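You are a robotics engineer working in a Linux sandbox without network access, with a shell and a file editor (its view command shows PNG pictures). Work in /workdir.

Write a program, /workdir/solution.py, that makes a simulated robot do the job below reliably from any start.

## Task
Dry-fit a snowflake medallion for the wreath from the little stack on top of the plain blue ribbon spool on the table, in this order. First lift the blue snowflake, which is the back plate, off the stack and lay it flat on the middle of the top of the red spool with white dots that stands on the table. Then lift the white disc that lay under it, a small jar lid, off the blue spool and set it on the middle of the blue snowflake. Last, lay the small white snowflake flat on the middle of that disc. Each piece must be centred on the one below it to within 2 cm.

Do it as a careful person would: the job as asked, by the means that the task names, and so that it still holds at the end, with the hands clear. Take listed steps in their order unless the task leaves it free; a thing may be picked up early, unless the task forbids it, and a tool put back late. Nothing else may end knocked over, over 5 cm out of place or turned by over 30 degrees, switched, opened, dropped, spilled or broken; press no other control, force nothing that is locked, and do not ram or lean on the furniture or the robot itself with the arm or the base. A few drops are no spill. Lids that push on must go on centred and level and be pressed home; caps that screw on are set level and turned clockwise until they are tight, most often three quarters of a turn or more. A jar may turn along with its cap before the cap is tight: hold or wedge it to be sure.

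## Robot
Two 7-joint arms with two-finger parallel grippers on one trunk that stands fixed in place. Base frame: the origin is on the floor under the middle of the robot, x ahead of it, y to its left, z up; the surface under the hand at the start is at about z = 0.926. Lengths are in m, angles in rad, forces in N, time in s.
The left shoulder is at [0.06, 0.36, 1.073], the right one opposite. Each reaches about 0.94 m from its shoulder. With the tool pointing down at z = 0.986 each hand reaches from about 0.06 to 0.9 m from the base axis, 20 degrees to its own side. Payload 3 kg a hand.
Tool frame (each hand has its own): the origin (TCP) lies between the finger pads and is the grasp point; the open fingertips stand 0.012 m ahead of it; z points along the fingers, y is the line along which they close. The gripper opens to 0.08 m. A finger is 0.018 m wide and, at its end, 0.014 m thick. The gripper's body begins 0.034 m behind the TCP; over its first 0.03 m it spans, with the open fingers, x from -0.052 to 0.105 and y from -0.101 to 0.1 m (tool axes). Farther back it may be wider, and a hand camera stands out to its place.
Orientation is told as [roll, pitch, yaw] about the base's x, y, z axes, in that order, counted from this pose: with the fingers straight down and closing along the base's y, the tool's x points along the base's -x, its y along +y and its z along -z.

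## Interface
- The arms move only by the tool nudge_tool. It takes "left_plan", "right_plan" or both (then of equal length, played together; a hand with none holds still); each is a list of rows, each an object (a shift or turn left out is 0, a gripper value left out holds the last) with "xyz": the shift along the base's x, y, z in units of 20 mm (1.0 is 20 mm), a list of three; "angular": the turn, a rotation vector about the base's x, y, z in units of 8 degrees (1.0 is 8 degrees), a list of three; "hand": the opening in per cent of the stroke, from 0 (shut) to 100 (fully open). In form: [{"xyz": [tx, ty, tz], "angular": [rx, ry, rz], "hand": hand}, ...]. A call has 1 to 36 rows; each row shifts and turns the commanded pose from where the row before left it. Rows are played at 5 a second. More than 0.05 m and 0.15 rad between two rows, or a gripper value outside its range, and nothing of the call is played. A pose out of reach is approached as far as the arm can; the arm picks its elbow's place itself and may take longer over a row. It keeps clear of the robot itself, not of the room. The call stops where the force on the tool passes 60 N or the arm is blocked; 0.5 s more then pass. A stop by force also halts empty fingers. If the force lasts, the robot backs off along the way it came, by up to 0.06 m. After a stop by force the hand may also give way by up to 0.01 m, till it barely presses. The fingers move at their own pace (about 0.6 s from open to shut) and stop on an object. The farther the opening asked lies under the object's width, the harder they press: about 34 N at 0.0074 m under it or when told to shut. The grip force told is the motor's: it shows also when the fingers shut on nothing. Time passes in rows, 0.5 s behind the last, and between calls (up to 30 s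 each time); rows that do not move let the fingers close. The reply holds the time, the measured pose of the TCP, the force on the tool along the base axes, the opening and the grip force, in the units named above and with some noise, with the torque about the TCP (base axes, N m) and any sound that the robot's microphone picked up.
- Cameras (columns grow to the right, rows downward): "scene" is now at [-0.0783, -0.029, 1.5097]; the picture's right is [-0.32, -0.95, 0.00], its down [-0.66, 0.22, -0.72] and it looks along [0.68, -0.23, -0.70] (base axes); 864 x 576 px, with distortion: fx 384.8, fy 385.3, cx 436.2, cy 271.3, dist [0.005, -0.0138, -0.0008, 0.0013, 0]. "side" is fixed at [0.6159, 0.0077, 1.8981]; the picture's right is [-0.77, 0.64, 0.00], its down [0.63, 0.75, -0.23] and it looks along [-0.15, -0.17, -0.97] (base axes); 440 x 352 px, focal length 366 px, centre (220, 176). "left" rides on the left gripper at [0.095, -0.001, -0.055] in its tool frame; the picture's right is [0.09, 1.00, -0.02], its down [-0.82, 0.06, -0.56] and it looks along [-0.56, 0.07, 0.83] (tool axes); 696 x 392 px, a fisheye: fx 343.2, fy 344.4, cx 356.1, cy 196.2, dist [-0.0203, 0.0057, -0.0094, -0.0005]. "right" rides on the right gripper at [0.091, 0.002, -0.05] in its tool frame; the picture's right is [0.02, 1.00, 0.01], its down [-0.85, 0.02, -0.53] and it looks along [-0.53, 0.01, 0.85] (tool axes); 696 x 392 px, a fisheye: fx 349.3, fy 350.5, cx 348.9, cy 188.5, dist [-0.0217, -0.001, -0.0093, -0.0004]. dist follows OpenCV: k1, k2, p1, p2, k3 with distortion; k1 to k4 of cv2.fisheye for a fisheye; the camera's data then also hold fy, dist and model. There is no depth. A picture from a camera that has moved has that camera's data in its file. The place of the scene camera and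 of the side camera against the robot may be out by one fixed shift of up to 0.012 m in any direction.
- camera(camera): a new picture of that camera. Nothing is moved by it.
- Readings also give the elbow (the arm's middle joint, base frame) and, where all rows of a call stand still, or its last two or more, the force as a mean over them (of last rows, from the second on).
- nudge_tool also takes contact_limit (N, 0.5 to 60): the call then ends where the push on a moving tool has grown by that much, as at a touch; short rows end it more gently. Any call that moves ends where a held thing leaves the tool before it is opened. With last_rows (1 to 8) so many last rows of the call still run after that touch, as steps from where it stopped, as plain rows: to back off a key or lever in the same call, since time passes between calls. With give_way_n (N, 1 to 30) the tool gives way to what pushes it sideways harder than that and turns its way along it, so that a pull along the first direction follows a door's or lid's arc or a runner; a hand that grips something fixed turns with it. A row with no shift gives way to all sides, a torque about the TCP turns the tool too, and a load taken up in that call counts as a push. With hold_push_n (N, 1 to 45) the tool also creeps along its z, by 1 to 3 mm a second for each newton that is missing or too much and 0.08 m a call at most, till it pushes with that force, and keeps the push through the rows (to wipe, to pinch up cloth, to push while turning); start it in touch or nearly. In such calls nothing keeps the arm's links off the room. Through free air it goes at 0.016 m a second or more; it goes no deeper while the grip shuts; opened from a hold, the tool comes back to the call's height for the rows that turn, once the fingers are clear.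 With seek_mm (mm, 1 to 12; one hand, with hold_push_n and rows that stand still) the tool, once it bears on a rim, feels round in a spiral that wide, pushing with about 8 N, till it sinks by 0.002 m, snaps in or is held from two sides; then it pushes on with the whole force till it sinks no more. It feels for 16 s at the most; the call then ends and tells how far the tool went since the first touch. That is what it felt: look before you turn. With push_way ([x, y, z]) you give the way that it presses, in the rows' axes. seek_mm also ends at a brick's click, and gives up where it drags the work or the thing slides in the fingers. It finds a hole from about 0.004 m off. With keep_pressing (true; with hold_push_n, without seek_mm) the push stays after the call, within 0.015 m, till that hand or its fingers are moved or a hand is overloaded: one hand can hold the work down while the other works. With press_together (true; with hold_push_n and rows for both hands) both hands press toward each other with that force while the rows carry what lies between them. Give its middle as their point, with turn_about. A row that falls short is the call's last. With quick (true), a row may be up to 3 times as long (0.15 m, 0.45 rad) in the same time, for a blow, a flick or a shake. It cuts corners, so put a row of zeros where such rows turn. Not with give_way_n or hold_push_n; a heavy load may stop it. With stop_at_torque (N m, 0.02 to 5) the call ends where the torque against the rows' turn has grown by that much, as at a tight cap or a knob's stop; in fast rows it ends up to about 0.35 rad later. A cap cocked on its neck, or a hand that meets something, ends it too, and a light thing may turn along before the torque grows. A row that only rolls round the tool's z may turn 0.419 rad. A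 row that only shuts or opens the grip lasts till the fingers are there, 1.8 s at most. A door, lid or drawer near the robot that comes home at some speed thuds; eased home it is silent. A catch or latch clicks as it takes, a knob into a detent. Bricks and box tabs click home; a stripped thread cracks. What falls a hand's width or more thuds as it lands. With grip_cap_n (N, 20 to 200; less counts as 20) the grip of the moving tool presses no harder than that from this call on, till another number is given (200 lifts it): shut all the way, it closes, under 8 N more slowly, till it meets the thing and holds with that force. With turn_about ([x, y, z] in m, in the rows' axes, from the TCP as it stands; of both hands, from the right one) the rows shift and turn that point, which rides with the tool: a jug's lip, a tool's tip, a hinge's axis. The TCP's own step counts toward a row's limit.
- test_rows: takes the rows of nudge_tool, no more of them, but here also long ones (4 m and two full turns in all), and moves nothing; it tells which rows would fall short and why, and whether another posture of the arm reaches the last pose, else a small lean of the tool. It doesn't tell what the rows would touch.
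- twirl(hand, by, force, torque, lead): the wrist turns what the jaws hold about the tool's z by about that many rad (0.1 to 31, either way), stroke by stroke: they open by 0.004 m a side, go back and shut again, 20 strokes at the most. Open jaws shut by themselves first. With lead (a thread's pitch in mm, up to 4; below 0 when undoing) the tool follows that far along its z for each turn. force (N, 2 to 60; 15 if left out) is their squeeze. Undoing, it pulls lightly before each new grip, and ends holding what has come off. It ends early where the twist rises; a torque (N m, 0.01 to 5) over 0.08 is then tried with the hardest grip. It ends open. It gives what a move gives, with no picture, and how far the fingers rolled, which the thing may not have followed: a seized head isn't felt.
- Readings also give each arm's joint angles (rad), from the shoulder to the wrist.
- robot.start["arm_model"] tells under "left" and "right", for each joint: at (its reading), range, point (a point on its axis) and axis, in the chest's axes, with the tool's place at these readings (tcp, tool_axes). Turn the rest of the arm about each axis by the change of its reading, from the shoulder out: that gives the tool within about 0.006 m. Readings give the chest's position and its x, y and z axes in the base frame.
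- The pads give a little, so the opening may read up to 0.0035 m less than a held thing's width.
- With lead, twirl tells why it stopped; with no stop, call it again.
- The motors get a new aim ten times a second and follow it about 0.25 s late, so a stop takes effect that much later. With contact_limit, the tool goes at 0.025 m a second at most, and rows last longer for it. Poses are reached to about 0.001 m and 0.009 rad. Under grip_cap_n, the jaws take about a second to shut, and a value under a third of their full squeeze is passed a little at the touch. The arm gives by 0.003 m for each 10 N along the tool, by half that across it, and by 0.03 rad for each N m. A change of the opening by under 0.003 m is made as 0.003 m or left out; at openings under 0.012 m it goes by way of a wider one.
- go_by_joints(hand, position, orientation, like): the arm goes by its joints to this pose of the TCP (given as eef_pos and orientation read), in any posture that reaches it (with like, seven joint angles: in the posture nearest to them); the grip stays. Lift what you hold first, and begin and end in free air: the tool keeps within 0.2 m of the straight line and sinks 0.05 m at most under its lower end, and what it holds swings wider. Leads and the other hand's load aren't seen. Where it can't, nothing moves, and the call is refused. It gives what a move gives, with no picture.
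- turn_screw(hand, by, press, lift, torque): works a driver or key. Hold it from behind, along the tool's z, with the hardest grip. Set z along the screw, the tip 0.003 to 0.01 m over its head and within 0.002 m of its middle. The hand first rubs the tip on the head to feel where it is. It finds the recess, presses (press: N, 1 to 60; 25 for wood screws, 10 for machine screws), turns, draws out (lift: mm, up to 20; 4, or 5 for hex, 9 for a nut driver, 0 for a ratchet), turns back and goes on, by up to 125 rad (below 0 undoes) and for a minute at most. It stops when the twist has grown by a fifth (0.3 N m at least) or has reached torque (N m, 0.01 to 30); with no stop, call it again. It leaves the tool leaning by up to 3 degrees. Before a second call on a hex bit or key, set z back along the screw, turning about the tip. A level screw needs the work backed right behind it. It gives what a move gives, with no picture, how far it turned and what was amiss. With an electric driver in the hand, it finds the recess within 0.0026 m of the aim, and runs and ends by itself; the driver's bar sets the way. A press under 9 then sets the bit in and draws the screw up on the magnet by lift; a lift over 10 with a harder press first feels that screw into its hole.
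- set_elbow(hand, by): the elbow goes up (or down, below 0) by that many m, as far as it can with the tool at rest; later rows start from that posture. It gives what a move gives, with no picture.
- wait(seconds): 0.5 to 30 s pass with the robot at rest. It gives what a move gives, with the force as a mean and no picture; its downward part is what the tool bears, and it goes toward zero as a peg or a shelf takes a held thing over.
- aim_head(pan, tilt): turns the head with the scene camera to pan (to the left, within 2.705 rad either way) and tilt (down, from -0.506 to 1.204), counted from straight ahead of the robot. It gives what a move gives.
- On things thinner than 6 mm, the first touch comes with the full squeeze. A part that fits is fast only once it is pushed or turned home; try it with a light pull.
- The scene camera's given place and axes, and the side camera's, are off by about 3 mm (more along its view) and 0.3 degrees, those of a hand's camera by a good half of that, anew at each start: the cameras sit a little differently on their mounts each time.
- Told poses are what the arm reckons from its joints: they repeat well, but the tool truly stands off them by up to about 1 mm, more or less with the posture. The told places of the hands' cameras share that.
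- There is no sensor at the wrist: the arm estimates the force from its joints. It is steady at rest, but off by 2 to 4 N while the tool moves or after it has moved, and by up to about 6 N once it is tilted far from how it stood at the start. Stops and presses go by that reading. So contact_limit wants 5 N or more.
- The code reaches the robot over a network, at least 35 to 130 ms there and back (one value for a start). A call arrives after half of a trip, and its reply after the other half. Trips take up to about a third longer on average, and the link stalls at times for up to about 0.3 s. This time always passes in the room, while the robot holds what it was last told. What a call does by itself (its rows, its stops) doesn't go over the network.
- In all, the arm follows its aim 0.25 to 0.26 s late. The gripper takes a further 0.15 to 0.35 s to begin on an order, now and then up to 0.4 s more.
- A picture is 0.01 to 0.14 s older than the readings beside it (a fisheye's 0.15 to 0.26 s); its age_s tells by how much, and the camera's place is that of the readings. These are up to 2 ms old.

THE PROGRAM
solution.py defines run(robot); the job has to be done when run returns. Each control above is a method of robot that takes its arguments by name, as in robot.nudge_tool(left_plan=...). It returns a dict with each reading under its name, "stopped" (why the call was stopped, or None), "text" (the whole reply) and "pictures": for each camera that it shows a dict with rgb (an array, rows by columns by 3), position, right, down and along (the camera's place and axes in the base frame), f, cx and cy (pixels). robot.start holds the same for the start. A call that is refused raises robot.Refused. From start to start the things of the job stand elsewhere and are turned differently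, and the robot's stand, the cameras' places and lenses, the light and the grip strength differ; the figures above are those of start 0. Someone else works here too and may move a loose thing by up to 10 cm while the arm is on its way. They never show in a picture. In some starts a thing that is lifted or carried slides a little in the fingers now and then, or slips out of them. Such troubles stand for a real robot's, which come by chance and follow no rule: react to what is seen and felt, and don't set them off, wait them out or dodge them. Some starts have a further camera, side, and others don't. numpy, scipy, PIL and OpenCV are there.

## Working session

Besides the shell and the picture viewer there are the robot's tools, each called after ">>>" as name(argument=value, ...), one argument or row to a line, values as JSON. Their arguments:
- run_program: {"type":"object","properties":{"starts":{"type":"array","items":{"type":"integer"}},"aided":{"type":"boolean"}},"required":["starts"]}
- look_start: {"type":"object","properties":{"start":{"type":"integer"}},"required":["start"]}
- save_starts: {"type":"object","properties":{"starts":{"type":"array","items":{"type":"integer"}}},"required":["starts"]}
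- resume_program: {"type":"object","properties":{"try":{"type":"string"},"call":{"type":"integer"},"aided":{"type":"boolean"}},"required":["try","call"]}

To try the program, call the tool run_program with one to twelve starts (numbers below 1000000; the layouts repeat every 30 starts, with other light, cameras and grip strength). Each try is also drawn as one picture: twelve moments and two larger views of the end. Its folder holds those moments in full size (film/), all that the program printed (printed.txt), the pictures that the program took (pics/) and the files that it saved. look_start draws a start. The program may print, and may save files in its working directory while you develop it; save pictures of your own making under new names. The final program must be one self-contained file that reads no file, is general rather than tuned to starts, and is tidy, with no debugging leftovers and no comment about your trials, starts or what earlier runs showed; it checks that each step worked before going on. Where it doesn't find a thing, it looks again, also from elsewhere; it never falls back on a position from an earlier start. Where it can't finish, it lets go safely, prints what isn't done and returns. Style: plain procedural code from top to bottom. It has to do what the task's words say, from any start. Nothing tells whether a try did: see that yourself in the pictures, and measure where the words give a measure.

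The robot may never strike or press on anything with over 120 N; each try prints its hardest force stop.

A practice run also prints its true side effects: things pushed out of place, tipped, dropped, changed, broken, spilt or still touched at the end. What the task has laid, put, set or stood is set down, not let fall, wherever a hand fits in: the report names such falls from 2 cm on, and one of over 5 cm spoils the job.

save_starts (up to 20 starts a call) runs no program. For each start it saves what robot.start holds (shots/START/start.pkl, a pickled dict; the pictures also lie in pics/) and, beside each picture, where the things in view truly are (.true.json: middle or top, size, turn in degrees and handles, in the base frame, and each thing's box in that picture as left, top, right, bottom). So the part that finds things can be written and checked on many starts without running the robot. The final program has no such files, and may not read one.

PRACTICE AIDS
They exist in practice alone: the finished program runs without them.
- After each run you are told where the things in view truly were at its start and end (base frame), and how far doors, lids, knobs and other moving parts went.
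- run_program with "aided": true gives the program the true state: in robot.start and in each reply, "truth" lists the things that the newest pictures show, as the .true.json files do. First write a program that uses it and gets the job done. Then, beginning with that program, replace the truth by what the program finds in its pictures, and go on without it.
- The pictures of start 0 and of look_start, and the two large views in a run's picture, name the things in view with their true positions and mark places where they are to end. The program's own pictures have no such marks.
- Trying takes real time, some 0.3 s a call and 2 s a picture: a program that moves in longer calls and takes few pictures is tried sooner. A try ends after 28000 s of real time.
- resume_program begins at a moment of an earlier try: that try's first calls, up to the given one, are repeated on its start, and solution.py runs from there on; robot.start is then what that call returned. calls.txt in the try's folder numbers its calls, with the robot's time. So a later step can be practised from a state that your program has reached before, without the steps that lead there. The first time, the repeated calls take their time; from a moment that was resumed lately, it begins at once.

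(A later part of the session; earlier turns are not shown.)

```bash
    for shorter in (1, 0.75):
        cost, hand, poses = min((viewpoints(job, hand, aim, shorter * distance, shunned) for hand in hands),
                                key=lambda option: option[0] + 0.8 * (option[1] != job["hand"]))
        if np.isfinite(cost):
            break
    else:
        return []
    views = []
    for pose in poses:
        travel(job, hand, pose)
        views.append(without_load(job, hand, picture(job, hand)))
    for name in SPOOLS:
        if name in job["things"]:
            spool = job["things"][name]
            rim = search(views, "spool", spool["at"] - 0.13, spool["at"] + 0.13, [spool["at"][2]],
                         [spool["radius"]], 0.002)[0]
            if rim["score"] > 0.5 and apart(rim["at"], spool["at"]) > 0.008 and looks_like(views, rim, name, ()):
                spool["at"] = rim["at"]
    job["views"], job["aim"] = (views if distance == NEAR else []), aim
    return views


def radii_of(job, name):
    if name in job["radius"]:
        return [job["radius"][name]]
    low, high = RADII[SHAPE[name]]
    return np.linspace(low, high, 7)


def levels_of(job, name):
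    """The heights at which a thing's top may lie."""
    if name in SPOOLS:
        return job["table"] + np.arange(0.05, 0.092, 0.005)
    tops = [spool["at"][2] for spool in spools_of(job)]
    return np.concatenate([job["table"] + np.arange(-0.003, 0.023, 0.005), np.mean(tops) + np.arange(0.002, 0.028, 0.005)])


def detect(job, views, name, aim, reach):
    """The named thing as two pictures show it within reach of the aim, or None."""
    if not views:
        return None
    shape, spools = SHAPE[name], spools_of(job)
    known = job["things"].get(name)

    def plausible(thing):
        # Straight from above, a spool doesn't show its colour.
        unmoved = shape == "spool" and known and apart(thing["at"], known["at"]) < 0.015
        return unmoved or looks_like(views, thing, name, spools)

    found = search(views, shape, aim - reach, aim + reach, levels_of(job, name), radii_of(job, name),
                   0.002 if shape == "spool" else 0.0012, spools, count=2)
    found = [thing for thing in found if thing["score"] > 0.5 * GOOD_FIT[shape] and plausible(thing)]
    fits = []
    for thing in found[:3]:
        thing = refine(views, thing, spools, "xyzrw")
        tilted = refine(views, thing, spools, "xyzrwab") if shape != "spool" else thing
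        if np.linalg.norm(tilted["slope"]) > 0.12 and tilted["score"] > thing["score"] + 0.03:
            thing = tilted
        radii = radii_of(job, name)
        if (thing["score"] > GOOD_FIT[shape] and 0.93 * min(radii) < thing["radius"] < 1.07 * max(radii)
                and plausible(thing)):
            fits.append(thing)
    return max(fits, key=lambda thing: thing["score"] + 0.2 * thing["shown_by"], default=None)


def sweep_hints(job, name):
    """Places at which the pictures of the last sweep may show the thing, the likeliest first."""
    if name in SPOOLS:
        return [job["things"][name]["at"]] if name in job["things"] else []
    spools, shape = spools_of(job), SHAPE[name]
    top = THICKNESS[shape] * np.mean(RADII[shape])
    radii = radii_of(job, name)[::2]
    found = []
    for views in job["sweep"].values():
        middle = np.mean([view["position"][1] for view in views])
        places = search(views, shape, (0.25, max(-0.5, middle - 0.4)), (0.88, min(0.45, middle + 0.4)),
                        job["table"] + top + np.array([-0.003, 0.006]), radii, 0.0018, spools, count=6)
        for spool in spools:
            places += search(views, shape, spool["at"] - 0.04, spool["at"] + 0.04,
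                             spool["at"][2] + top + np.array([0, 0.012]), radii, 0.0018, spools)
        for thing in places:
            nearest = sorted(views, key=lambda view: apart(view["position"], thing["at"]))[:3]
            if looks_like(nearest, thing, name, spools):
                found.append(thing)
    hints = []
    for thing in sorted(found, key=lambda thing: -thing["score"]):
        if all(apart(thing["at"], hint) > 0.05 for hint in hints):
            hints.append(thing["at"])
    return hints[:3]


def places_to_look(job, name):
    """Where to look for a thing and from how far: where it was, around there, and all over the table."""
    if name in job["things"]:
        last = job["things"][name]["at"]
        yield from [(last, NEAR), (last, FAR)]
    else:
        last = np.array([0.6, 0.0, job["table"]])
        if name == "blue snowflake" and "blue spool" in job["things"]:
            last = job["things"]["blue spool"]["at"]
            yield last, NEAR
        yield from ((hint, NEAR) for hint in sweep_hints(job, name))
    yield last, NEAR
    for shift in ((0, -0.11), (0, 0.11), (-0.11, 0), (0.11, 0)):
        yield np.array([*(last[:2] + shift), job["table"]]), FAR
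    if not job["held"]:
        survey(job)
        yield from ((hint, NEAR) for hint in sweep_hints(job, name))


def locate(job, name):
    """Find a thing and measure it from close by."""
    shunned = []
    for aim, distance in places_to_look(job, name):
        for _ in range(3):
            fresh = job["views"] and not shunned and np.linalg.norm(job["aim"] - aim) < 0.03
            views = job["views"] if fresh else look(job, aim, distance, shunned)
            shunned += [view["position"] for view in views]
            thing = detect(job, views, name, aim, 0.6 * distance)
            if thing is None:
                break
            if distance == NEAR and thing["shown_by"] == 2 and apart(thing["at"], aim) < 0.035:
                job["things"][name] = thing
                job["radius"].setdefault(name, thing["radius"])
                return thing
            aim, distance = thing["at"], NEAR
    raise Stuck("the %s is nowhere to be seen" % name)


def shift_seen(job, view, thing, reach):
    """How far one picture shows a thing off its place: None if the place is hidden, inf if it's not there."""
    spools = spools_of(job)
    here = refine([view], thing, spools, "xyw")
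    if not here["shown_by"]:
        return None
    nearby = search([view], thing["shape"], thing["at"] - reach, thing["at"] + reach, [thing["at"][2]],
                    [thing["radius"]], 0.001, spools)[0]
    nearby = refine([view], thing | {"at": nearby["at"], "yaw": nearby["yaw"]}, spools, "xyw")
    best = nearby if nearby["score"] > here["score"] + 0.12 else here
    return best["at"] - thing["at"] if best["score"] > 0.6 * GOOD_FIT[thing["shape"]] else np.full(3, np.inf)


# ---------------------------------------------------------------- picking and placing

def thickness(thing):
    return THICKNESS[thing["shape"]] * thing["radius"]


def seat(job, name):
    """The middle of the face on which a piece is to lie."""
    below = [job["things"][other] for other in PIECES[:PIECES.index(name)]]
    spool = job["things"]["red spool"]
    off_centre = below[-1]["off centre"] if below else np.zeros(2)
    return spool["at"] + [*off_centre, sum(map(thickness, below))]


def hovering(job, poses):
    """The poses raised until the fingers, and what they hold, are clear of the stacks."""
    z = poses[..., 2] + 0.035
    for spool in spools_of(job):
        over = spool["at"][2] + STACK_HEIGHT + 0.034
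        z = np.where(apart(poses, spool["at"]) < spool["radius"] + 0.13, np.maximum(z, over), z)
    return at_height(poses, z)


def column_cost(job, hand, poses):
    """The discomfort of coming straight down to each pose."""
    low, high = clearance(job, hand, poses), clearance(job, hand, hovering(job, poses))
    return discomfort(np.minimum(low[0], high[0]), np.maximum(low[2], high[2]))


def grasp_options(job, hand, piece):
    """Poses in which the hand can grip the piece by its edge, and their costs."""
    flake = piece["shape"] == "flake"
    ahead = bearing(job, hand, piece["at"])
    yaws = ahead + wrap(piece["yaw"] - ahead, np.pi / 3) + SIDE[hand] * np.radians(np.arange(-240, 150, 5))
    yaw, lean, aside = grid(yaws, LEANS, (-0.005, -0.0025, 0, 0.0025, 0.005)).T
    poses = np.c_[np.zeros((len(yaw), 3)), yaw, lean]
    axes = tool_axes(poses)
    level_x = -np.stack([np.cos(yaw), np.sin(yaw), 0 * yaw], -1)
    corner = 0.008 * np.abs(np.sin(lean - level_x[:, :2] @ piece["slope"]))
    depth = thickness(piece) + (0.003 + corner if flake else -0.003 - corner)
    along = TIP - (depth - thickness(piece) / 2) / np.cos(lean)
    poses[:, :3] = piece["at"] - UP * thickness(piece) / 2 + level_x * aside[:, None] - axes[:, 2] * along[:, None]
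    cost = column_cost(job, hand, poses) + 2.5 * lean ** 2 + 60 * np.abs(aside) + 0.03 * np.abs(yaw - ahead)
    cost += 20 * (axes[:, 1, :2] @ piece["slope"]) ** 2 + 0.3 * (lean < -0.15)
    if flake:
        cost += 12 * wrap(yaw - piece["yaw"], np.pi / 3) ** 2
    for margin, weight in ((-0.001, 700), (0.002, 120), (0.006, 40)):
        bite = depth - np.maximum(lowest(job, hand, poses, margin) + 0.0007 - poses[:, 2], 0) - corner * flake
        cost += weight * np.clip((0.005 if flake else 0.007) - bite, 0, 0.008) * (1 if flake else 0.5)
        if margin < 0:
            cost += 10 * (bite < 0.001)
    for failed in job["failed grasps"]:
        cost += 0.7 * ((apart(poses, failed) < 0.01) & (np.abs(poses[:, 3:] - failed[3:]).max(1) < 0.3))
    return poses, cost


def release_option(job, hand, name, grasp, piece):
    """The best pose for setting a piece, gripped in that way, level on its seat, and its cost."""
    in_hand = tool_axes(grasp) @ (piece["at"] - grasp[:3])
    level_lean = grasp[4] + piece["slope"] @ [np.cos(grasp[3]), np.sin(grasp[3])]
    top = seat(job, name) + UP * thickness(piece)
    turn, tilt = grid(np.radians(np.arange(-330, 331, 10)), (-0.3, -0.2, -0.1, 0, 0.1, 0.2, 0.3)).T
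    poses = np.c_[np.zeros((len(turn), 3)), grasp[3] + turn, level_lean + tilt]
    poses[:, :3] = top - in_hand @ tool_axes(poses)
    drop = np.maximum(lowest(job, hand, poses, 0.004) - poses[:, 2], 0)
    cost = column_cost(job, hand, poses) + 0.08 * np.abs(turn) + 12 * np.abs(tilt) + 40 * drop + 5 * (drop > 0.012)
    return poses[np.argmin(cost)], cost.min()


def plan_grasp(job, name):
    """The hand and the grasp that serve best both for lifting the piece and for setting it down."""
    piece, plans = job["things"][name], []
    for hand in SIDE:
        poses, cost = grasp_options(job, hand, piece)
        for lean in LEANS:
            best = np.argmin(np.where(poses[:, 4] == lean, cost, np.inf))
            total = cost[best] + release_option(job, hand, name, poses[best], piece)[1] + 0.2 * (hand != job["hand"])
            plans.append((total, hand, poses[best]))
    total, hand, grasp = min(plans, key=lambda plan: plan[0])
    if not np.isfinite(total):
        raise Stuck("no hand can take the %s to the red spool" % name)
    return hand, grasp


def pick(job, name):
    """Grip a piece and lift it clear. Returns the hand and the pose in which it gripped."""
    piece = job["things"][name]
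    hand, grasp = plan_grasp(job, name)
    hover = hovering(job, grasp)
    travel(job, hand, hover)
    job["views"] = []
    moved = shift_seen(job, picture(job, hand), piece, 0.02)
    if moved is not None and np.linalg.norm(moved) > 0.007 and apart(piece["at"], job["doubted"]) > 0.004:
        job["doubted"] = piece["at"]
        raise Stuck("the %s is no longer where it was measured" % name)

    ground = lowest(job, hand, grasp[None], -0.001)[0]
    goal = at_height(grasp, min(grasp[2], ground - 0.005)) if ground > grasp[2] else grasp
    early = max(ground, grasp[2]) + 0.005
    if lower(job, hand, goal, early):
        slide(job, hand, at_height(grasp, pose_of(job, hand)[2] + 0.0009))
    width = set_opening(job, hand, 0) if pose_of(job, hand)[2] < early + 0.002 else 0.0
    gripped = pose_of(job, hand)
    least = 1.4 if piece["shape"] == "flake" else 1.7
    if not least * piece["radius"] < width < 2 * piece["radius"] + 0.005:
        job["failed grasps"].append(grasp)
        raise Stuck("the fingers didn't close on the %s" % name)
    job["held"] = name
    slide(job, hand, hover)
    check_load(job, hand)
    return hand, gripped


def place(job, name, hand, gripped):
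    """Carry the piece over its seat, check both in a picture, set it down by touch and let go."""
    piece = job["things"][name]
    for _ in range(3):
        release, cost = release_option(job, hand, name, gripped, piece)
        if not np.isfinite(cost):
            raise Stuck("the red spool is out of the %s hand's reach" % hand)
        hover = hovering(job, release)
        travel(job, hand, hover)
        view = picture(job, hand)
        before = job["things"]["red spool"]["at"]
        moved = shift_seen(job, without_load(job, hand, view), job["things"]["red spool"], 0.02)
        if moved is not None and np.linalg.norm(moved) < 0.007:
            break
        job["views"] = []
        if apart(locate(job, "red spool")["at"], before) < 0.004:
            travel(job, hand, hover)
            view = picture(job, hand)
            break

    now = pose_of(job, hand)
    in_hand = tool_axes(gripped) @ (piece["at"] - gripped[:3])
    carried = piece | {"at": now[:3] + in_hand @ tool_axes(now), "yaw": piece["yaw"] + now[3] - gripped[3],
                       "slope": np.zeros(2)}
    slid = shift_seen(job, view, carried, 0.014)
    if slid is not None and 0.003 < np.linalg.norm(slid) < 0.02:
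        release[:3] -= slid

    rest = max(release[2], lowest(job, hand, release[None], 0.0)[0])
    if lower(job, hand, at_height(release, rest - 0.009), rest + 0.005):
        slide(job, hand, at_height(release, pose_of(job, hand)[2] + 0.0009))
    else:
        raise Stuck("there is nothing under the %s where its seat should be" % name)
    let_go(job, hand)
    piece["at"] = seat(job, name) + UP * thickness(piece)


def let_go(job, hand):
    """Open the fingers and lift them clear."""
    job["held"], job["views"] = None, []
    set_opening(job, hand, max(job["now"][hand + "_opening"] + 0.018, 0.06))
    pose = pose_of(job, hand)
    if clearance(job, hand, pose[None])[1][0] < 0.008:
        slide(job, hand, hovering(job, pose))
    set_opening(job, hand, STROKE)


def put_aside(job):
    """Set the held piece down on a free part of the table."""
    hand, name = job["hand"], job["held"]
    now = pose_of(job, hand)
    slide(job, hand, hovering(job, at_height(now, now[2] - 0.03)))
    x, y, turn = grid(np.arange(0.42, 0.7, 0.02), np.arange(-0.2, 0.21, 0.02), (-1, -0.5, 0, 0.5, 1)).T
    poses = np.c_[x, y, np.full(len(x), job["table"] + TIP), now[3] + turn, np.full(len(x), now[4])]
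    cost = column_cost(job, hand, poses) + apart(poses, now) + 2 * np.abs(y) + 0.1 * np.abs(turn)
    for other, thing in job["things"].items():
        cost += 5 * (other != name) * (apart(poses, thing["at"]) < thing["radius"] + 0.12)
    spot = poses[np.argmin(cost)]
    travel(job, hand, hovering(job, spot))
    lower(job, hand, at_height(spot, spot[2] - 0.012), spot[2] + 0.012)
    job["things"][name]["at"] = np.array([*spot[:2], job["table"]])
    let_go(job, hand)


def recover(job):
    """After a failed step: leave the hand open, empty and in free air."""
    try:
        if job["held"]:
            put_aside(job)
    except Stuck as trouble:
        print("While setting it aside:", trouble)
        if job["held"]:
            pose = pose_of(job, job["hand"])
            follow(job, {job["hand"]: between([pose, at_height(pose, job["table"])], 0.004)}, contact_limit=8)
            job["things"][job["held"]]["at"] = pose_of(job, job["hand"])[:3]
    if job["hand"]:
        let_go(job, job["hand"])


# ---------------------------------------------------------------- the job

def lies_on_seat(job, name, tolerance):
    piece, goal = job["things"][name], seat(job, name)
    return (apart(piece["at"], goal) < tolerance and abs(piece["at"][2] - thickness(piece) - goal[2]) < 0.007
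            and np.linalg.norm(piece["slope"]) < 0.2)


def stack(job, name):
    """Bring one piece to its seat, and again if it isn't seen to lie there. Tells whether it does."""
    placings = 0
    for _ in range(8):
        try:
            piece = locate(job, name)
            if name == "blue snowflake":
                job["things"].setdefault("lid", piece | {"at": piece["at"] - UP * thickness(piece)})
            for spool in SPOOLS:
                if spool not in job["radius"] or (spool == "red spool" and placings):
                    locate(job, spool)
            if lies_on_seat(job, name, 0.008 if placings < 3 else 0.016):
                piece["off centre"] = (piece["at"] - job["things"]["red spool"]["at"])[:2]
                return True
            hand, gripped = pick(job, name)
            place(job, name, hand, gripped)
            placings += 1
        except Stuck as trouble:
            print("Trying again:", trouble)
            recover(job)
    return False


def begin(robot):
    """What the program knows at the start."""
    now = robot.start
    job = {"robot": robot, "now": now, "hand": None, "held": None, "things": {}, "radius": {}, "white": {},
           "shoulder": {}, "twist range": {}, "mount": {}, "failed grasps": [], "doubted": np.zeros(3),
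           "high": min(1.38, np.mean([now[hand + "_eef_pos"][2] for hand in SIDE]) + 0.16)}
    for hand in SIDE:
        arm, camera = now["arm_model"][hand], now["pictures"][hand]
        job["shoulder"][hand] = np.add(now["chest position"], arm["point"][1])
        job["twist range"][hand] = arm["range"][6]
        axes = Rotation.from_euler("xyz", now[hand + "_orientation"]).as_matrix() * [-1, 1, -1]
        job["mount"][hand] = ((camera["position"] - np.array(now[hand + "_eef_pos"])) @ axes,
                              np.array([camera["right"], camera["down"], camera["along"]]) @ axes)
    return job


def run(robot):
    job = begin(robot)
    waiting = list(PIECES)
    try:
        survey(job)
        for name in SPOOLS:
            locate(job, name)
        while waiting and stack(job, waiting[0]):
            waiting.pop(0)
        park(job)
    except (Stuck, robot.Refused) as trouble:
        print("Stopped:", trouble)
        recover(job)
    print("Not done: " + ", ".join(waiting) + " not in place." if waiting else "The medallion is stacked.")
E
sed -i 's/^NEAR, FAR = .*/&\nLEANS = np.arange(-6, 7) * 0.1/' p1_vision.py
cat > dbg.py <<'E'


# ---- debug wrappers (not part of the final program)
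import pickle as _pk, time as _tm
_N={"red spool":"spare dotted ribbon spool","blue spool":"spare plain ribbon spool","blue snowflake":"blue snowflake ornament","lid":"white jar lid","white snowflake":"white snowflake ornament"}
_T={}; _LOG=[]; _F=open('log.txt','w')
def _p(*a): print(*a,file=_F,flush=True)
def _r(x,n=3): return np.round(np.asarray(x,float),n).tolist()
def _wrap(name,after):
    f=globals()[name]
    def g(*a,**k):
        try: r=f(*a,**k)
        except Stuck as e:
            _p('  !!',name,e); raise
        after(r,*a,**k); return r
    globals()[name]=g
class _Spy:
    def __init__(s,r): s._r=r; s.start=r.start; s.Refused=r.Refused; s.note(r.start)
    def note(s,x):
        for t in x.get('truth') or []: _T[t['name']]=t
        return x
    def __getattr__(s,n):
        def f(**k):
            x=s.note(getattr(s._r,n)(**k))
            for l in x['text'].split('\n'):
                if 'sound' in l or 'heard' in l or 'thud' in l: _p('  SOUND',x.get('time_s'),l)
            if x.get('stopped') and 'as much as was asked' not in x['stopped']: _p('  STOP',x.get('time_s'),x['stopped'])
            return x
        return f
def _err(name,t):
    T=_T.get(_N[name])
    if not T or t is None: return ''
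    return 'ERR',_r((t['at']-[*T['centre'][:2],T['centre'][2]+T['size'][2]/2])*1000,1),_r(t['radius']*1000-T['size'][0]*500,1),'tilt',T['tilt']
def _det(r,job,views,name,aim,reach):
    _LOG.append(('detect',name,views,aim,reach,_pk.loads(_pk.dumps({k:job[k] for k in('things','radius','table')})),dict(_T)))
    _p(job['now']['time_s'],'detect#%d'%(len(_LOG)-1),name,job['hand'],'aim',_r(aim),None if r is None else (_r(r['at'],4),'r',_r(r['radius'],4),'sc',_r(r['score'],2),r['shown_by'],'slope',_r(r['slope'],2)),*_err(name,r))
_wrap('detect',_det)
def _sh(r,job,view,thing,reach):
    _LOG.append(('shift',dict(thing),view,reach,_pk.loads(_pk.dumps({k:job[k] for k in('things','radius','table')})),dict(_T)))
    _p('   shift#%d'%(len(_LOG)-1),thing['shape'],'held' if job['held'] else '',None if r is None else _r(r*1000,1))
_wrap('shift_seen',_sh)
def _sv(r,job):
    _LOG.append(('survey',job['sweep'],job['table'],dict(_T)))
    _p(job['now']['time_s'],'survey table',_r(job['table'],4),[(n,_r(t['at']),_r(t['score'],2)) for n,t in job['things'].items()])
_wrap('survey',_sv)
_wrap('sweep_hints',lambda r,job,name:_p('   hints',name,_r(r)))
_wrap('plan_grasp',lambda r,job,name:_p(job['now']['time_s'],'PLAN',name,r[0],_r(r[1]),'gap/work/strain',_r(np.ravel(clearance(job,r[0],r[1][None])))))
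_wrap('lower',lambda r,job,hand,goal,early:_p('   lower',r,'z',_r(pose_of(job,hand),4),'z-expected mm',_r((pose_of(job,hand)[2]-early+0.005)*1000,1),'F',job['now'][hand+'_ft_force'],'gap',_r(clearance(job,hand,goal[None])[0])))
_wrap('set_opening',lambda r,job,hand,w:_p('   grip',r,job['now'][hand+'_grip_force'],'z',_r(pose_of(job,hand)[2],4)) if w==0 else None)
def _tv(r,job,hand,goal):
    S=job['shoulder'][hand]; W=posture(job,hand,goal[None])[0][0]; d=np.linalg.norm(W-S); a=(W-S)/d; b=unit(UP-a*a[2])
    t=(d*d+UPPER_ARM**2-FOREARM**2)/(2*d); E=S+a*t+b*np.sqrt(max(0,UPPER_ARM**2-t*t)); e=np.linalg.norm(E-job['now'][hand+'_elbow'])
    if e>0.08: _p('   elbow off',_r(e),_r(goal,2),_r(job['now'][hand+'_joint angles'],2))
_wrap('travel',_tv)
for _n in('pick','place','locate','put_aside'): _wrap(_n,lambda *a,**k:None)
_run=run
def run(robot):
    t=_tm.time()
    try: _run(_Spy(robot))
    finally:
        _p('real',round(_tm.time()-t),'cpu',round(_tm.process_time()))
        _pk.dump(_LOG,open('log.pkl','wb'))
E
cat > build.sh <<'E'
cd /workdir; cat p1_vision.py p2_motion.py p3_job.py > core.py; cp core.py solution.py; [ "$1" = final ] || cat dbg.py >> solution.py; python3 -c "import core"
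E
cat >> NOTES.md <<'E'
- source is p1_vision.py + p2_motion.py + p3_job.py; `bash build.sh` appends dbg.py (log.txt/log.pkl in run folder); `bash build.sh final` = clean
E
bash build.sh
```

```text
(no output)
```

>>> run_program(
  starts=[0],
  aided=true,
)

```text
start 0: the program ran to its end; ended at 169 s after 94 calls; force stops 0; side effects: none; picture: runs/010_start0/film.png
truly, at the start (base frame, m): blue snowflake ornament middle [0.677, 0.076, 1.016], turned -95.0 degrees; spare dotted ribbon spool middle [0.757, -0.113, 0.965], turned -5.0 degrees; white jar lid middle [0.677, 0.076, 1.008], turned -95.0 degrees; white snowflake ornament middle [0.458, -0.315, 0.928], turned -175.0 degrees; spare plain ribbon spool middle [0.677, 0.076, 0.965], turned -95.0 degrees; red hat mesh square middle [0.687, -0.458, 0.955], its own corners [[0.548, -0.404, 0.994], [0.545, -0.491, 1.01], [0.826, -0.507, 1.013], [0.829, -0.413, 0.995]], 54% lying open; funnel middle [0.413, -0.534, 0.993], turned 127.0 degrees
truly, at the end (base frame, m): blue snowflake ornament middle [0.757, -0.114, 1.003], turned -95.0 degrees; spare dotted ribbon spool middle [0.757, -0.113, 0.965], turned -5.0 degrees; white jar lid middle [0.754, -0.114, 1.012], turned -95.0 degrees; white snowflake ornament middle [0.754, -0.113, 1.021], turned -176.0 degrees; funnel middle [0.413, -0.534, 0.993], turned 127.0 degrees
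The medallion is stacked.
```

```bash
cd /workdir && ls && cat build.sh && wc -l p1_vision.py p2_motion.py p3_job.py dbg.py && cat p1_vision.py
```

```text
all.txt
base_exp.py
build.sh
core.py
dbg.py
geo.py
kin.py
mont.py
off.py
p1_vision.py
p2_motion.py
p3_job.py
pics
runs
shots
solution.py
start0
t1.py
t2.py
t3.py
tr.py
cd /workdir; cat p1_vision.py p2_motion.py p3_job.py > core.py; cp core.py solution.py; [ "$1" = final ] || cat dbg.py >> solution.py; python3 -c "import core"
  338 p1_vision.py
  222 p2_motion.py
  492 p3_job.py
   62 dbg.py
 1114 total
"""Stack the blue snowflake, the jar lid and the white snowflake on the red dotted spool.

Both hand cameras first sweep over the table. That gives a height map of what stands in the
way and the places of the spools. Each piece is then measured from close by, gripped, set
down by touch and measured again where it lies.

A hand pose is [x, y, z, yaw, lean]: the TCP, the turn about the vertical, and the lean about
the line along which the fingers close (above zero it lifts the hand's camera).
"""
import itertools

import cv2
import numpy as np
from scipy import fft, ndimage, optimize
from scipy.spatial.transform import Rotation

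SIDE = {"left": 1, "right": -1}
UP = np.array([0.0, 0.0, 1.0])
AREA_LOW, AREA_HIGH = np.array([0.2, -0.7]), np.array([1.0, 0.7])
CELL = 0.01

STROKE, TIP = 0.08, 0.012
UPPER_ARM, FOREARM, FOREARM_CRANK, WRIST_OFFSET, HAND_LENGTH = 0.3266, 0.3928, 0.2116, 0.088, 0.207
# Balls that cover the hand and its load (tool x, y, z, radius) and the arm (back from the wrist, inward, radius).
HAND_BALLS = np.array(
    [(0, y, z, r) for y in (-0.047, 0.047) for z, r in ((0.001, 0.012), (-0.02, 0.017))]
    + [(0, y, z, r) for y in (-0.08, -0.04, 0, 0.04, 0.08) for z, r in ((-0.056, 0.027), (-0.092, 0.034))]
    + [(-0.036, 0, -0.062, 0.019), (0.093, 0, -0.069, 0.022), (0.06, 0, -0.087, 0.018),
       (0, 0, -0.14, 0.07), (0, 0, -0.18, 0.055), (0, 0, -0.22, 0.06)])
LOAD_BALLS = np.array([(x, y, 0.008, 0.016) for x in (-0.022, 0, 0.022) for y in (-0.02, 0.02)])
ARM_BALLS = np.array([(0, 0, 0.06), (0, 0.07, 0.055), (0.07, 0.09, 0.045), (0.14, 0.065, 0.05),
                      (0.21, 0.015, 0.062), (0.29, 0, 0.062), (0.37, 0, 0.065)])
# Points of the hand's underside in tool axes: fingers, body, and the spur opposite the camera.
UNDERSIDE = np.array(
    [(x, y * side, z) for x in (-0.009, 0.009) for y in (0.03, 0.04, 0.054) for side in (-1, 1) for z in (TIP, -0.01)]
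    + [(x, y, -0.025) for x in (-0.011, 0.011) for y in (-0.066, 0.066)]
    + [(x * side, y, z) for x, z in ((0.017, -0.034), (0.02, -0.04), (0.021, -0.055), (0.024, -0.07))
       for side in (-1, 1) for y in np.linspace(-0.102, 0.102, 15)]
    + [(x, y, -0.045) for x in np.linspace(-0.02, -0.052, 9) for y in (-0.016, 0, 0.016)])

SHAPE = {"red spool": "spool", "blue spool": "spool",
         "blue snowflake": "flake", "lid": "lid", "white snowflake": "flake"}
SPOOLS = ["red spool", "blue spool"]
PIECES = ["blue snowflake", "lid", "white snowflake"]
RADII = {"spool": (0.044, 0.058), "lid": (0.0205, 0.0275), "flake": (0.030, 0.039)}
THICKNESS = {"lid": 0.51, "flake": 0.12}  # as a share of the radius
STACK_HEIGHT = 0.025
GOOD_FIT = {"spool": 0.5, "lid": 0.35, "flake": 0.3}
NEAR, FAR = 0.18, 0.32  # viewing distances for measuring and for searching
LEANS = np.arange(-6, 7) * 0.1


class Stuck(Exception):
    """A step can't be carried out as planned."""


def unit(v):
    return v / np.linalg.norm(v, axis=-1, keepdims=True)


def grid(*values):
    return np.array(list(itertools.product(*values)), float)


def apart(a, b):
    """Level distance between points."""
    return np.linalg.norm(np.asarray(a)[..., :2] - np.asarray(b)[..., :2], axis=-1)


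def wrap(angle, period=2 * np.pi):
    return (angle + period / 2) % period - period / 2


# ---------------------------------------------------------------- pictures

def lens(view, x, y, z):
    """Pixels of points given in the axes of a hand's fisheye camera."""
    k = view["dist"]
    r = np.hypot(x, y) + 1e-12
    t = np.minimum(np.arctan2(r, z), 1.3)
    t2 = t * t
    scale = t * (1 + t2 * (k[0] + t2 * (k[1] + t2 * (k[2] + t2 * k[3])))) / r
    return np.stack([view["f"] * x * scale + view["cx"], view["fy"] * y * scale + view["cy"]], -1)


def project(view, points):
    p = np.asarray(points, float) - view["position"]
    return lens(view, p @ view["right"], p @ view["down"], p @ view["along"])


def free_pixels(view, tcp, axes, opening):
    """Mask of the pixels that show neither a finger nor the rim of the lens."""
    rows, cols = view["rgb"].shape[:2]
    mask = np.zeros((rows, cols), np.uint8)
    cv2.circle(mask, (int(view["cx"]), int(view["cy"])), int(0.47 * cols), 1, -1)
    mask[:2], mask[-2:] = 0, 0
    for sign in (-1, 1):
        finger = np.vstack([grid((-0.011, 0.011), (-0.002, 0.016), (0.014,)),
                            grid((-0.013, 0.013), (-0.002, 0.030), (-0.02, -0.036))])
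        finger[:, 1] = sign * (finger[:, 1] + opening / 2)
        corners = project(view, tcp + finger @ axes).astype(np.int32)
        cv2.fillConvexPoly(mask, cv2.convexHull(corners), 0)
    return mask


def sample(view, points):
    """Colours at a 2-D array of points, and which of them the picture shows."""
    pixels = project(view, points).astype(np.float32)
    rgb = cv2.remap(view["rgb"].astype(np.float32), pixels, None, cv2.INTER_LINEAR,
                    borderMode=cv2.BORDER_REPLICATE)
    return rgb, cv2.remap(view["free"], pixels, None, cv2.INTER_NEAREST) > 0


def level_grid(low, high, z, step):
    x, y = np.meshgrid(np.arange(low[0], high[0], step), np.arange(low[1], high[1], step), indexing="ij")
    return np.stack([x, y, np.full_like(x, z)], -1)


# ---------------------------------------------------------------- heights by stereo

def stereo_points(a, b):
    """Points in space from two pictures taken side by side."""
    focal, rows, cols = 260.0, 640, 600
    base = b["position"] - a["position"]
    ex = unit(base)
    ez = unit(ex * ex[2] - UP)
    v, u = np.mgrid[:rows, :cols]
    rays = (u[..., None] - 0.58 * cols) * ex + (v[..., None] - rows / 2) * np.cross(ez, ex) + focal * ez
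    images, seen = [], []
    for view in (a, b):
        rgb, ok = sample(view, view["position"] + rays)
        rgb = cv2.GaussianBlur(16 * np.sqrt(rgb), (0, 0), 0.8)
        images.append((rgb * ok[..., None]).astype(np.uint8))
        seen.append(ndimage.minimum_filter(ok, 11))
    matcher = cv2.StereoSGBM_create(16, 112, 7, P1=600, P2=3000, disp12MaxDiff=1, preFilterCap=31,
                                    uniquenessRatio=15, speckleWindowSize=60, speckleRange=1)
    shift = matcher.compute(*images) / 16.0
    across = np.abs(cv2.Sobel(images[0], cv2.CV_32F, 1, 0)).max(-1) / 8
    along = np.abs(cv2.Sobel(images[0], cv2.CV_32F, 0, 1)).max(-1) / 8
    detailed = (across > 2.0) & (cv2.blur(across, (5, 5)) > 0.4 * cv2.blur(along, (5, 5)))
    partner = np.clip(u - shift, 0, cols - 1).astype(int)
    good = (shift > 16) & seen[0] & seen[1][v, partner] & detailed
    return a["position"] + rays[good] * (np.linalg.norm(base) / shift[good])[:, None]


def table_level(clouds):
    """The height at which most of the points over the work area lie."""
    points = np.vstack(clouds)
    z = points[((points[:, :2] > AREA_LOW + 0.15) & (points[:, :2] < AREA_HIGH - 0.15)).all(1), 2]
    counts, edges = np.histogram(z, np.arange(0.6, 1.2, 0.002))
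    peak = edges[np.argmax(ndimage.uniform_filter1d(counts, 5))]
    return float(np.median(z[np.abs(z - peak) < 0.012]))


def height_map(clouds, table, spools):
    """Height over the table of all but the spools, as far as several stereo pairs agree on it."""
    shape = (*np.round((AREA_HIGH - AREA_LOW) / CELL).astype(int), 34)
    span = [*zip(AREA_LOW, AREA_HIGH), (table, table + shape[2] * CELL)]
    filled, votes = np.zeros(shape, bool), np.zeros(shape, int)
    for cloud in clouds:
        keep = cloud[:, 2] > table + 0.03
        for spool in spools:
            keep &= apart(cloud, spool["at"]) > spool["radius"] + 0.025
        hit = np.histogramdd(cloud[keep], shape, span)[0] >= 3
        filled |= hit
        votes += ndimage.maximum_filter(hit, 3)
    filled &= votes >= 2
    labels, count = ndimage.label(ndimage.maximum_filter(filled, (3, 3, 5)))
    sizes = ndimage.sum(filled, labels, np.arange(count + 1))
    support = ndimage.maximum(votes * filled, labels, np.arange(count + 1))
    filled &= ((sizes >= 6) & (support >= 3) | (sizes >= 40))[labels]
    heights = ndimage.grey_closing((filled * (np.arange(shape[2]) + 1) * CELL).max(-1), 5)
    # Plain sloping sides give no stereo points, so whatever is tall gets a wide foot.
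    tall = heights > 0.095
    foot = 0.09 - 1.3 * CELL * ndimage.distance_transform_edt(~tall) if tall.any() else 0.0
    return np.maximum(heights, foot)


# ---------------------------------------------------------------- finding things by their outlines

def outline(shape):
    """Points and normals, as complex numbers, of the top edge of a thing of radius one."""
    if shape != "flake":
        ring = np.exp(2j * np.pi * np.arange(180) / 180)
        return ring, ring
    twig = np.exp(1j * np.radians(50))
    edges = [(0.15 + 0.075j, 0.51 + 0.075j, 1j), (0.72 + 0.075j, 1 + 0.075j, 1j), (1, 1 + 0.07j, 1),
             (0.55 + twig * (0.08 + 0.06j), 0.55 + twig * (0.32 + 0.06j), 1j * twig),
             (0.55 + twig * (0.18 - 0.06j), 0.55 + twig * (0.32 - 0.06j), 1j * twig),
             (0.55 + twig * (0.32 - 0.05j), 0.55 + twig * (0.32 + 0.05j), twig)]
    half = np.array([(a + (b - a) * t / abs(b - a), normal)
                     for a, b, normal in edges for t in np.arange(0.015, abs(b - a), 0.03)])
    arm = np.vstack([half, half.conj()])
    whole = np.vstack([arm * np.exp(1j * np.pi / 3 * k) for k in range(6)])
    return whole[:, 0], whole[:, 1]


def behind_spools(eye, points, spools):
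    """Which of the points a spool hides from the eye."""
    hidden = np.zeros(np.broadcast(eye[..., 0], points[..., 0]).shape, bool)
    for spool in spools:
        rise = spool["at"][2] - points[..., 2]
        way = (eye - points)[..., :2] * (rise / (eye - points)[..., 2])[..., None]
        to_axis = spool["at"][:2] - points[..., :2]
        t = np.clip((to_axis * way).sum(-1) / ((way * way).sum(-1) + 1e-12), 0, 1)
        hidden |= (rise > 0.02) & (apart(to_axis, way * t[..., None]) < spool["radius"] + 0.001)
    return hidden


def edge_field(view, points, spools):
    """Edges of the picture laid on a level grid, and where the picture shows the grid.

    An edge is a complex number with twice the angle of its normal, so that it counts the same
    from dark to light and from light to dark. Its size nears one where it stands out of the grain.
    """
    rgb, seen = sample(view, points)
    seen &= ~behind_spools(view["position"], points, spools)
    if not seen.any():
        return np.zeros(seen.shape, np.complex64), seen
    step = points[1, 0, 0] - points[0, 0, 0]
    pixel = (view["position"][2] - points[0, 0, 2]) / view["f"]
    light = cv2.GaussianBlur(np.sqrt(rgb + 10), (0, 0), max(0.6, 0.8 * pixel / step))
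    slope = (cv2.Scharr(light, cv2.CV_32F, 0, 1) + 1j * cv2.Scharr(light, cv2.CV_32F, 1, 0)) / 32
    power = (slope.real ** 2 + slope.imag ** 2).sum(-1)
    grain = 8 * np.percentile(power[seen], 30) + (0.05 * step / pixel) ** 2
    return ((slope ** 2).sum(-1) / (power + grain) * seen).astype(np.complex64), seen


def search(views, shape, low, high, levels, radii, step, spools=(), count=1):
    """The places between the corners low and high at which the outline fits best, count a level."""
    border = max(radii) + 2 * step
    low, high = np.asarray(low)[:2] - border, np.asarray(high)[:2] + border
    places = level_grid(low, high, 0, step)[..., :2]
    size = places.shape[:2]
    padded = [fft.next_fast_len(n) for n in size]
    spectra = []
    for z in levels:
        fields, seen = zip(*(edge_field(view, level_grid(low, high, z, step), spools) for view in views))
        shown = np.maximum(sum(seen), min(len(views), 1.5)).astype(np.float32)
        spectra.append(fft.fft2(sum(fields) / shown, padded))
    spectra = np.array(spectra)
    points, normals = outline(shape)
    forms = grid(radii, np.radians(np.arange(0, 60, 4)) if shape == "flake" else [0])
    best, form = np.full((len(levels), *size), -1.0, np.float32), np.zeros((len(levels), *size), int)
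    for index, (radius, yaw) in enumerate(forms):
        cells = points * np.exp(1j * yaw) * radius / step
        pattern = np.zeros(padded, np.complex64)
        np.add.at(pattern, (np.rint(cells.real).astype(int), np.rint(cells.imag).astype(int)),
                  (normals * np.exp(1j * yaw)) ** 2 / len(points))
        score = fft.ifft2(spectra * fft.fft2(pattern).conj()).real[:, :size[0], :size[1]]
        form[score > best] = index
        best = np.maximum(best, score)
    best[:, ((places < low + border) | (places > high - border)).any(-1)] = -1
    found = []
    for z, scores, indices in zip(levels, best, form):
        for _ in range(count):
            cell = np.unravel_index(np.argmax(scores), size)
            radius, yaw = forms[indices[cell]]
            found.append({"shape": shape, "at": np.array([*places[cell], z]), "radius": radius, "yaw": yaw,
                          "slope": np.zeros(2), "score": float(scores[cell])})
            scores[apart(places, places[cell]) < radius] = -1
    return sorted(found, key=lambda thing: -thing["score"])


def on_top(thing, points):
    """Points in space for points of a thing's top face, given as in outline."""
    flat = points * thing["radius"] * np.exp(1j * thing["yaw"])
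    tip = Rotation.from_rotvec([thing["slope"][1], -thing["slope"][0], 0]).as_matrix()
    return thing["at"] + np.stack([flat.real, flat.imag], -1) @ tip[:, :2].T


def refine(views, thing, spools, free):
    """Fit an outline closely. free names what may change: x, y, z, radius, yaw (w), slopes (a, b).

    The result tells how many of the pictures show the outline, and its score in the worst of them.
    """
    step, reach = 0.0007, thing["radius"] + 0.02
    plane = level_grid(thing["at"] - reach, thing["at"] + reach, thing["at"][2], step)
    fields = [(view["position"], *edge_field(view, plane, spools)) for view in views]
    points, normals = outline(thing["shape"])
    scales = dict(x=0.001, y=0.001, z=0.002, r=0.0007, w=0.03, a=0.1, b=0.1)
    names = [name for name in free if name != "w" or thing["shape"] == "flake"]

    def changed(values):
        d = dict.fromkeys(scales, 0.0) | {name: value * scales[name] for name, value in zip(names, values)}
        return thing | {"at": thing["at"] + [d["x"], d["y"], d["z"]], "radius": thing["radius"] + d["r"],
                        "yaw": thing["yaw"] + d["w"], "slope": thing["slope"] + [d["a"], d["b"]]}

    def agreement(trial):
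        edge = on_top(trial, points)
        expected = (normals * np.exp(1j * trial["yaw"])).conj() ** 2
        for eye, field, seen in fields:
            laid = eye + (edge - eye) * ((plane[0, 0, 2] - eye[2]) / (edge[:, 2] - eye[2]))[:, None]
            cells = ((laid - plane[0, 0])[:, :2] / step).T
            yield ((ndimage.map_coordinates(field, cells, order=1) * expected).real.mean(),
                   ndimage.map_coordinates(seen, cells, order=0).mean())

    values = np.zeros(len(names))
    for _ in range(2):
        simplex = np.vstack([values, values + np.eye(len(names))])
        values = optimize.minimize(lambda v: -sum(fit for fit, _ in agreement(changed(v))), values,
                                   method="Nelder-Mead",
                                   options={"initial_simplex": simplex, "xatol": 0.05, "fatol": 1e-3}).x
    fitted = changed(values)
    scores = [fit / shown for fit, shown in agreement(fitted) if shown > 0.4]
    return fitted | {"score": min(scores, default=0.0), "shown_by": len(scores)}


def colours(view, points, spools=()):
    """The colours of those points that the picture shows."""
    rgb, seen = sample(view, points[None])
    return rgb[0][seen[0] & ~behind_spools(view["position"], points, spools)] + 4


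def looks_like(views, thing, name, spools):
    """Whether the colours inside an outline are those of the named thing."""
    votes = []
    for view in views:
        if thing["shape"] == "spool":
            rim = on_top(thing, 0.95 * outline("spool")[0][::3])
            rim = rim[(unit(view["position"] - rim) * unit(rim - thing["at"])).sum(-1) > 0.12]
            points = np.vstack([rim - UP * thing["radius"] * depth for depth in (0.5, 0.7, 0.9, 1.1)])
        else:
            rays = np.exp(1j * np.pi / 3 * np.arange(0, 6, 1 if thing["shape"] == "flake" else 0.25))
            points = on_top(thing, np.outer(rays, np.linspace(0.1, 0.8, 8)).ravel())
        rgb = colours(view, points, () if thing["shape"] == "spool" else spools) if len(points) else []
        if len(rgb) < 20:
            continue
        red, green, blue = np.log(rgb / view["white"]).T
        pale = (np.abs(blue - red) < 0.28) & (np.abs(green - red) < 0.28) & (green > -1.2)
        votes.append({"red spool": (red - green > 0.6) & (red - blue > 0.6),
                      "blue spool": (blue - red > 0.4) & (blue - green > 0.25),
                      "blue snowflake": (blue - red > 0.28) & (green - red > 0.12),
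                      "lid": pale & (np.abs(green - np.median(green)) < 0.3),
                      "white snowflake": pale}[name].mean())
    if thing["shape"] == "spool":
        return max(votes, default=0) > 0.3
    return max(votes, default=0) > 0.5 if name == "blue snowflake" else min(votes, default=0) > 0.75
```

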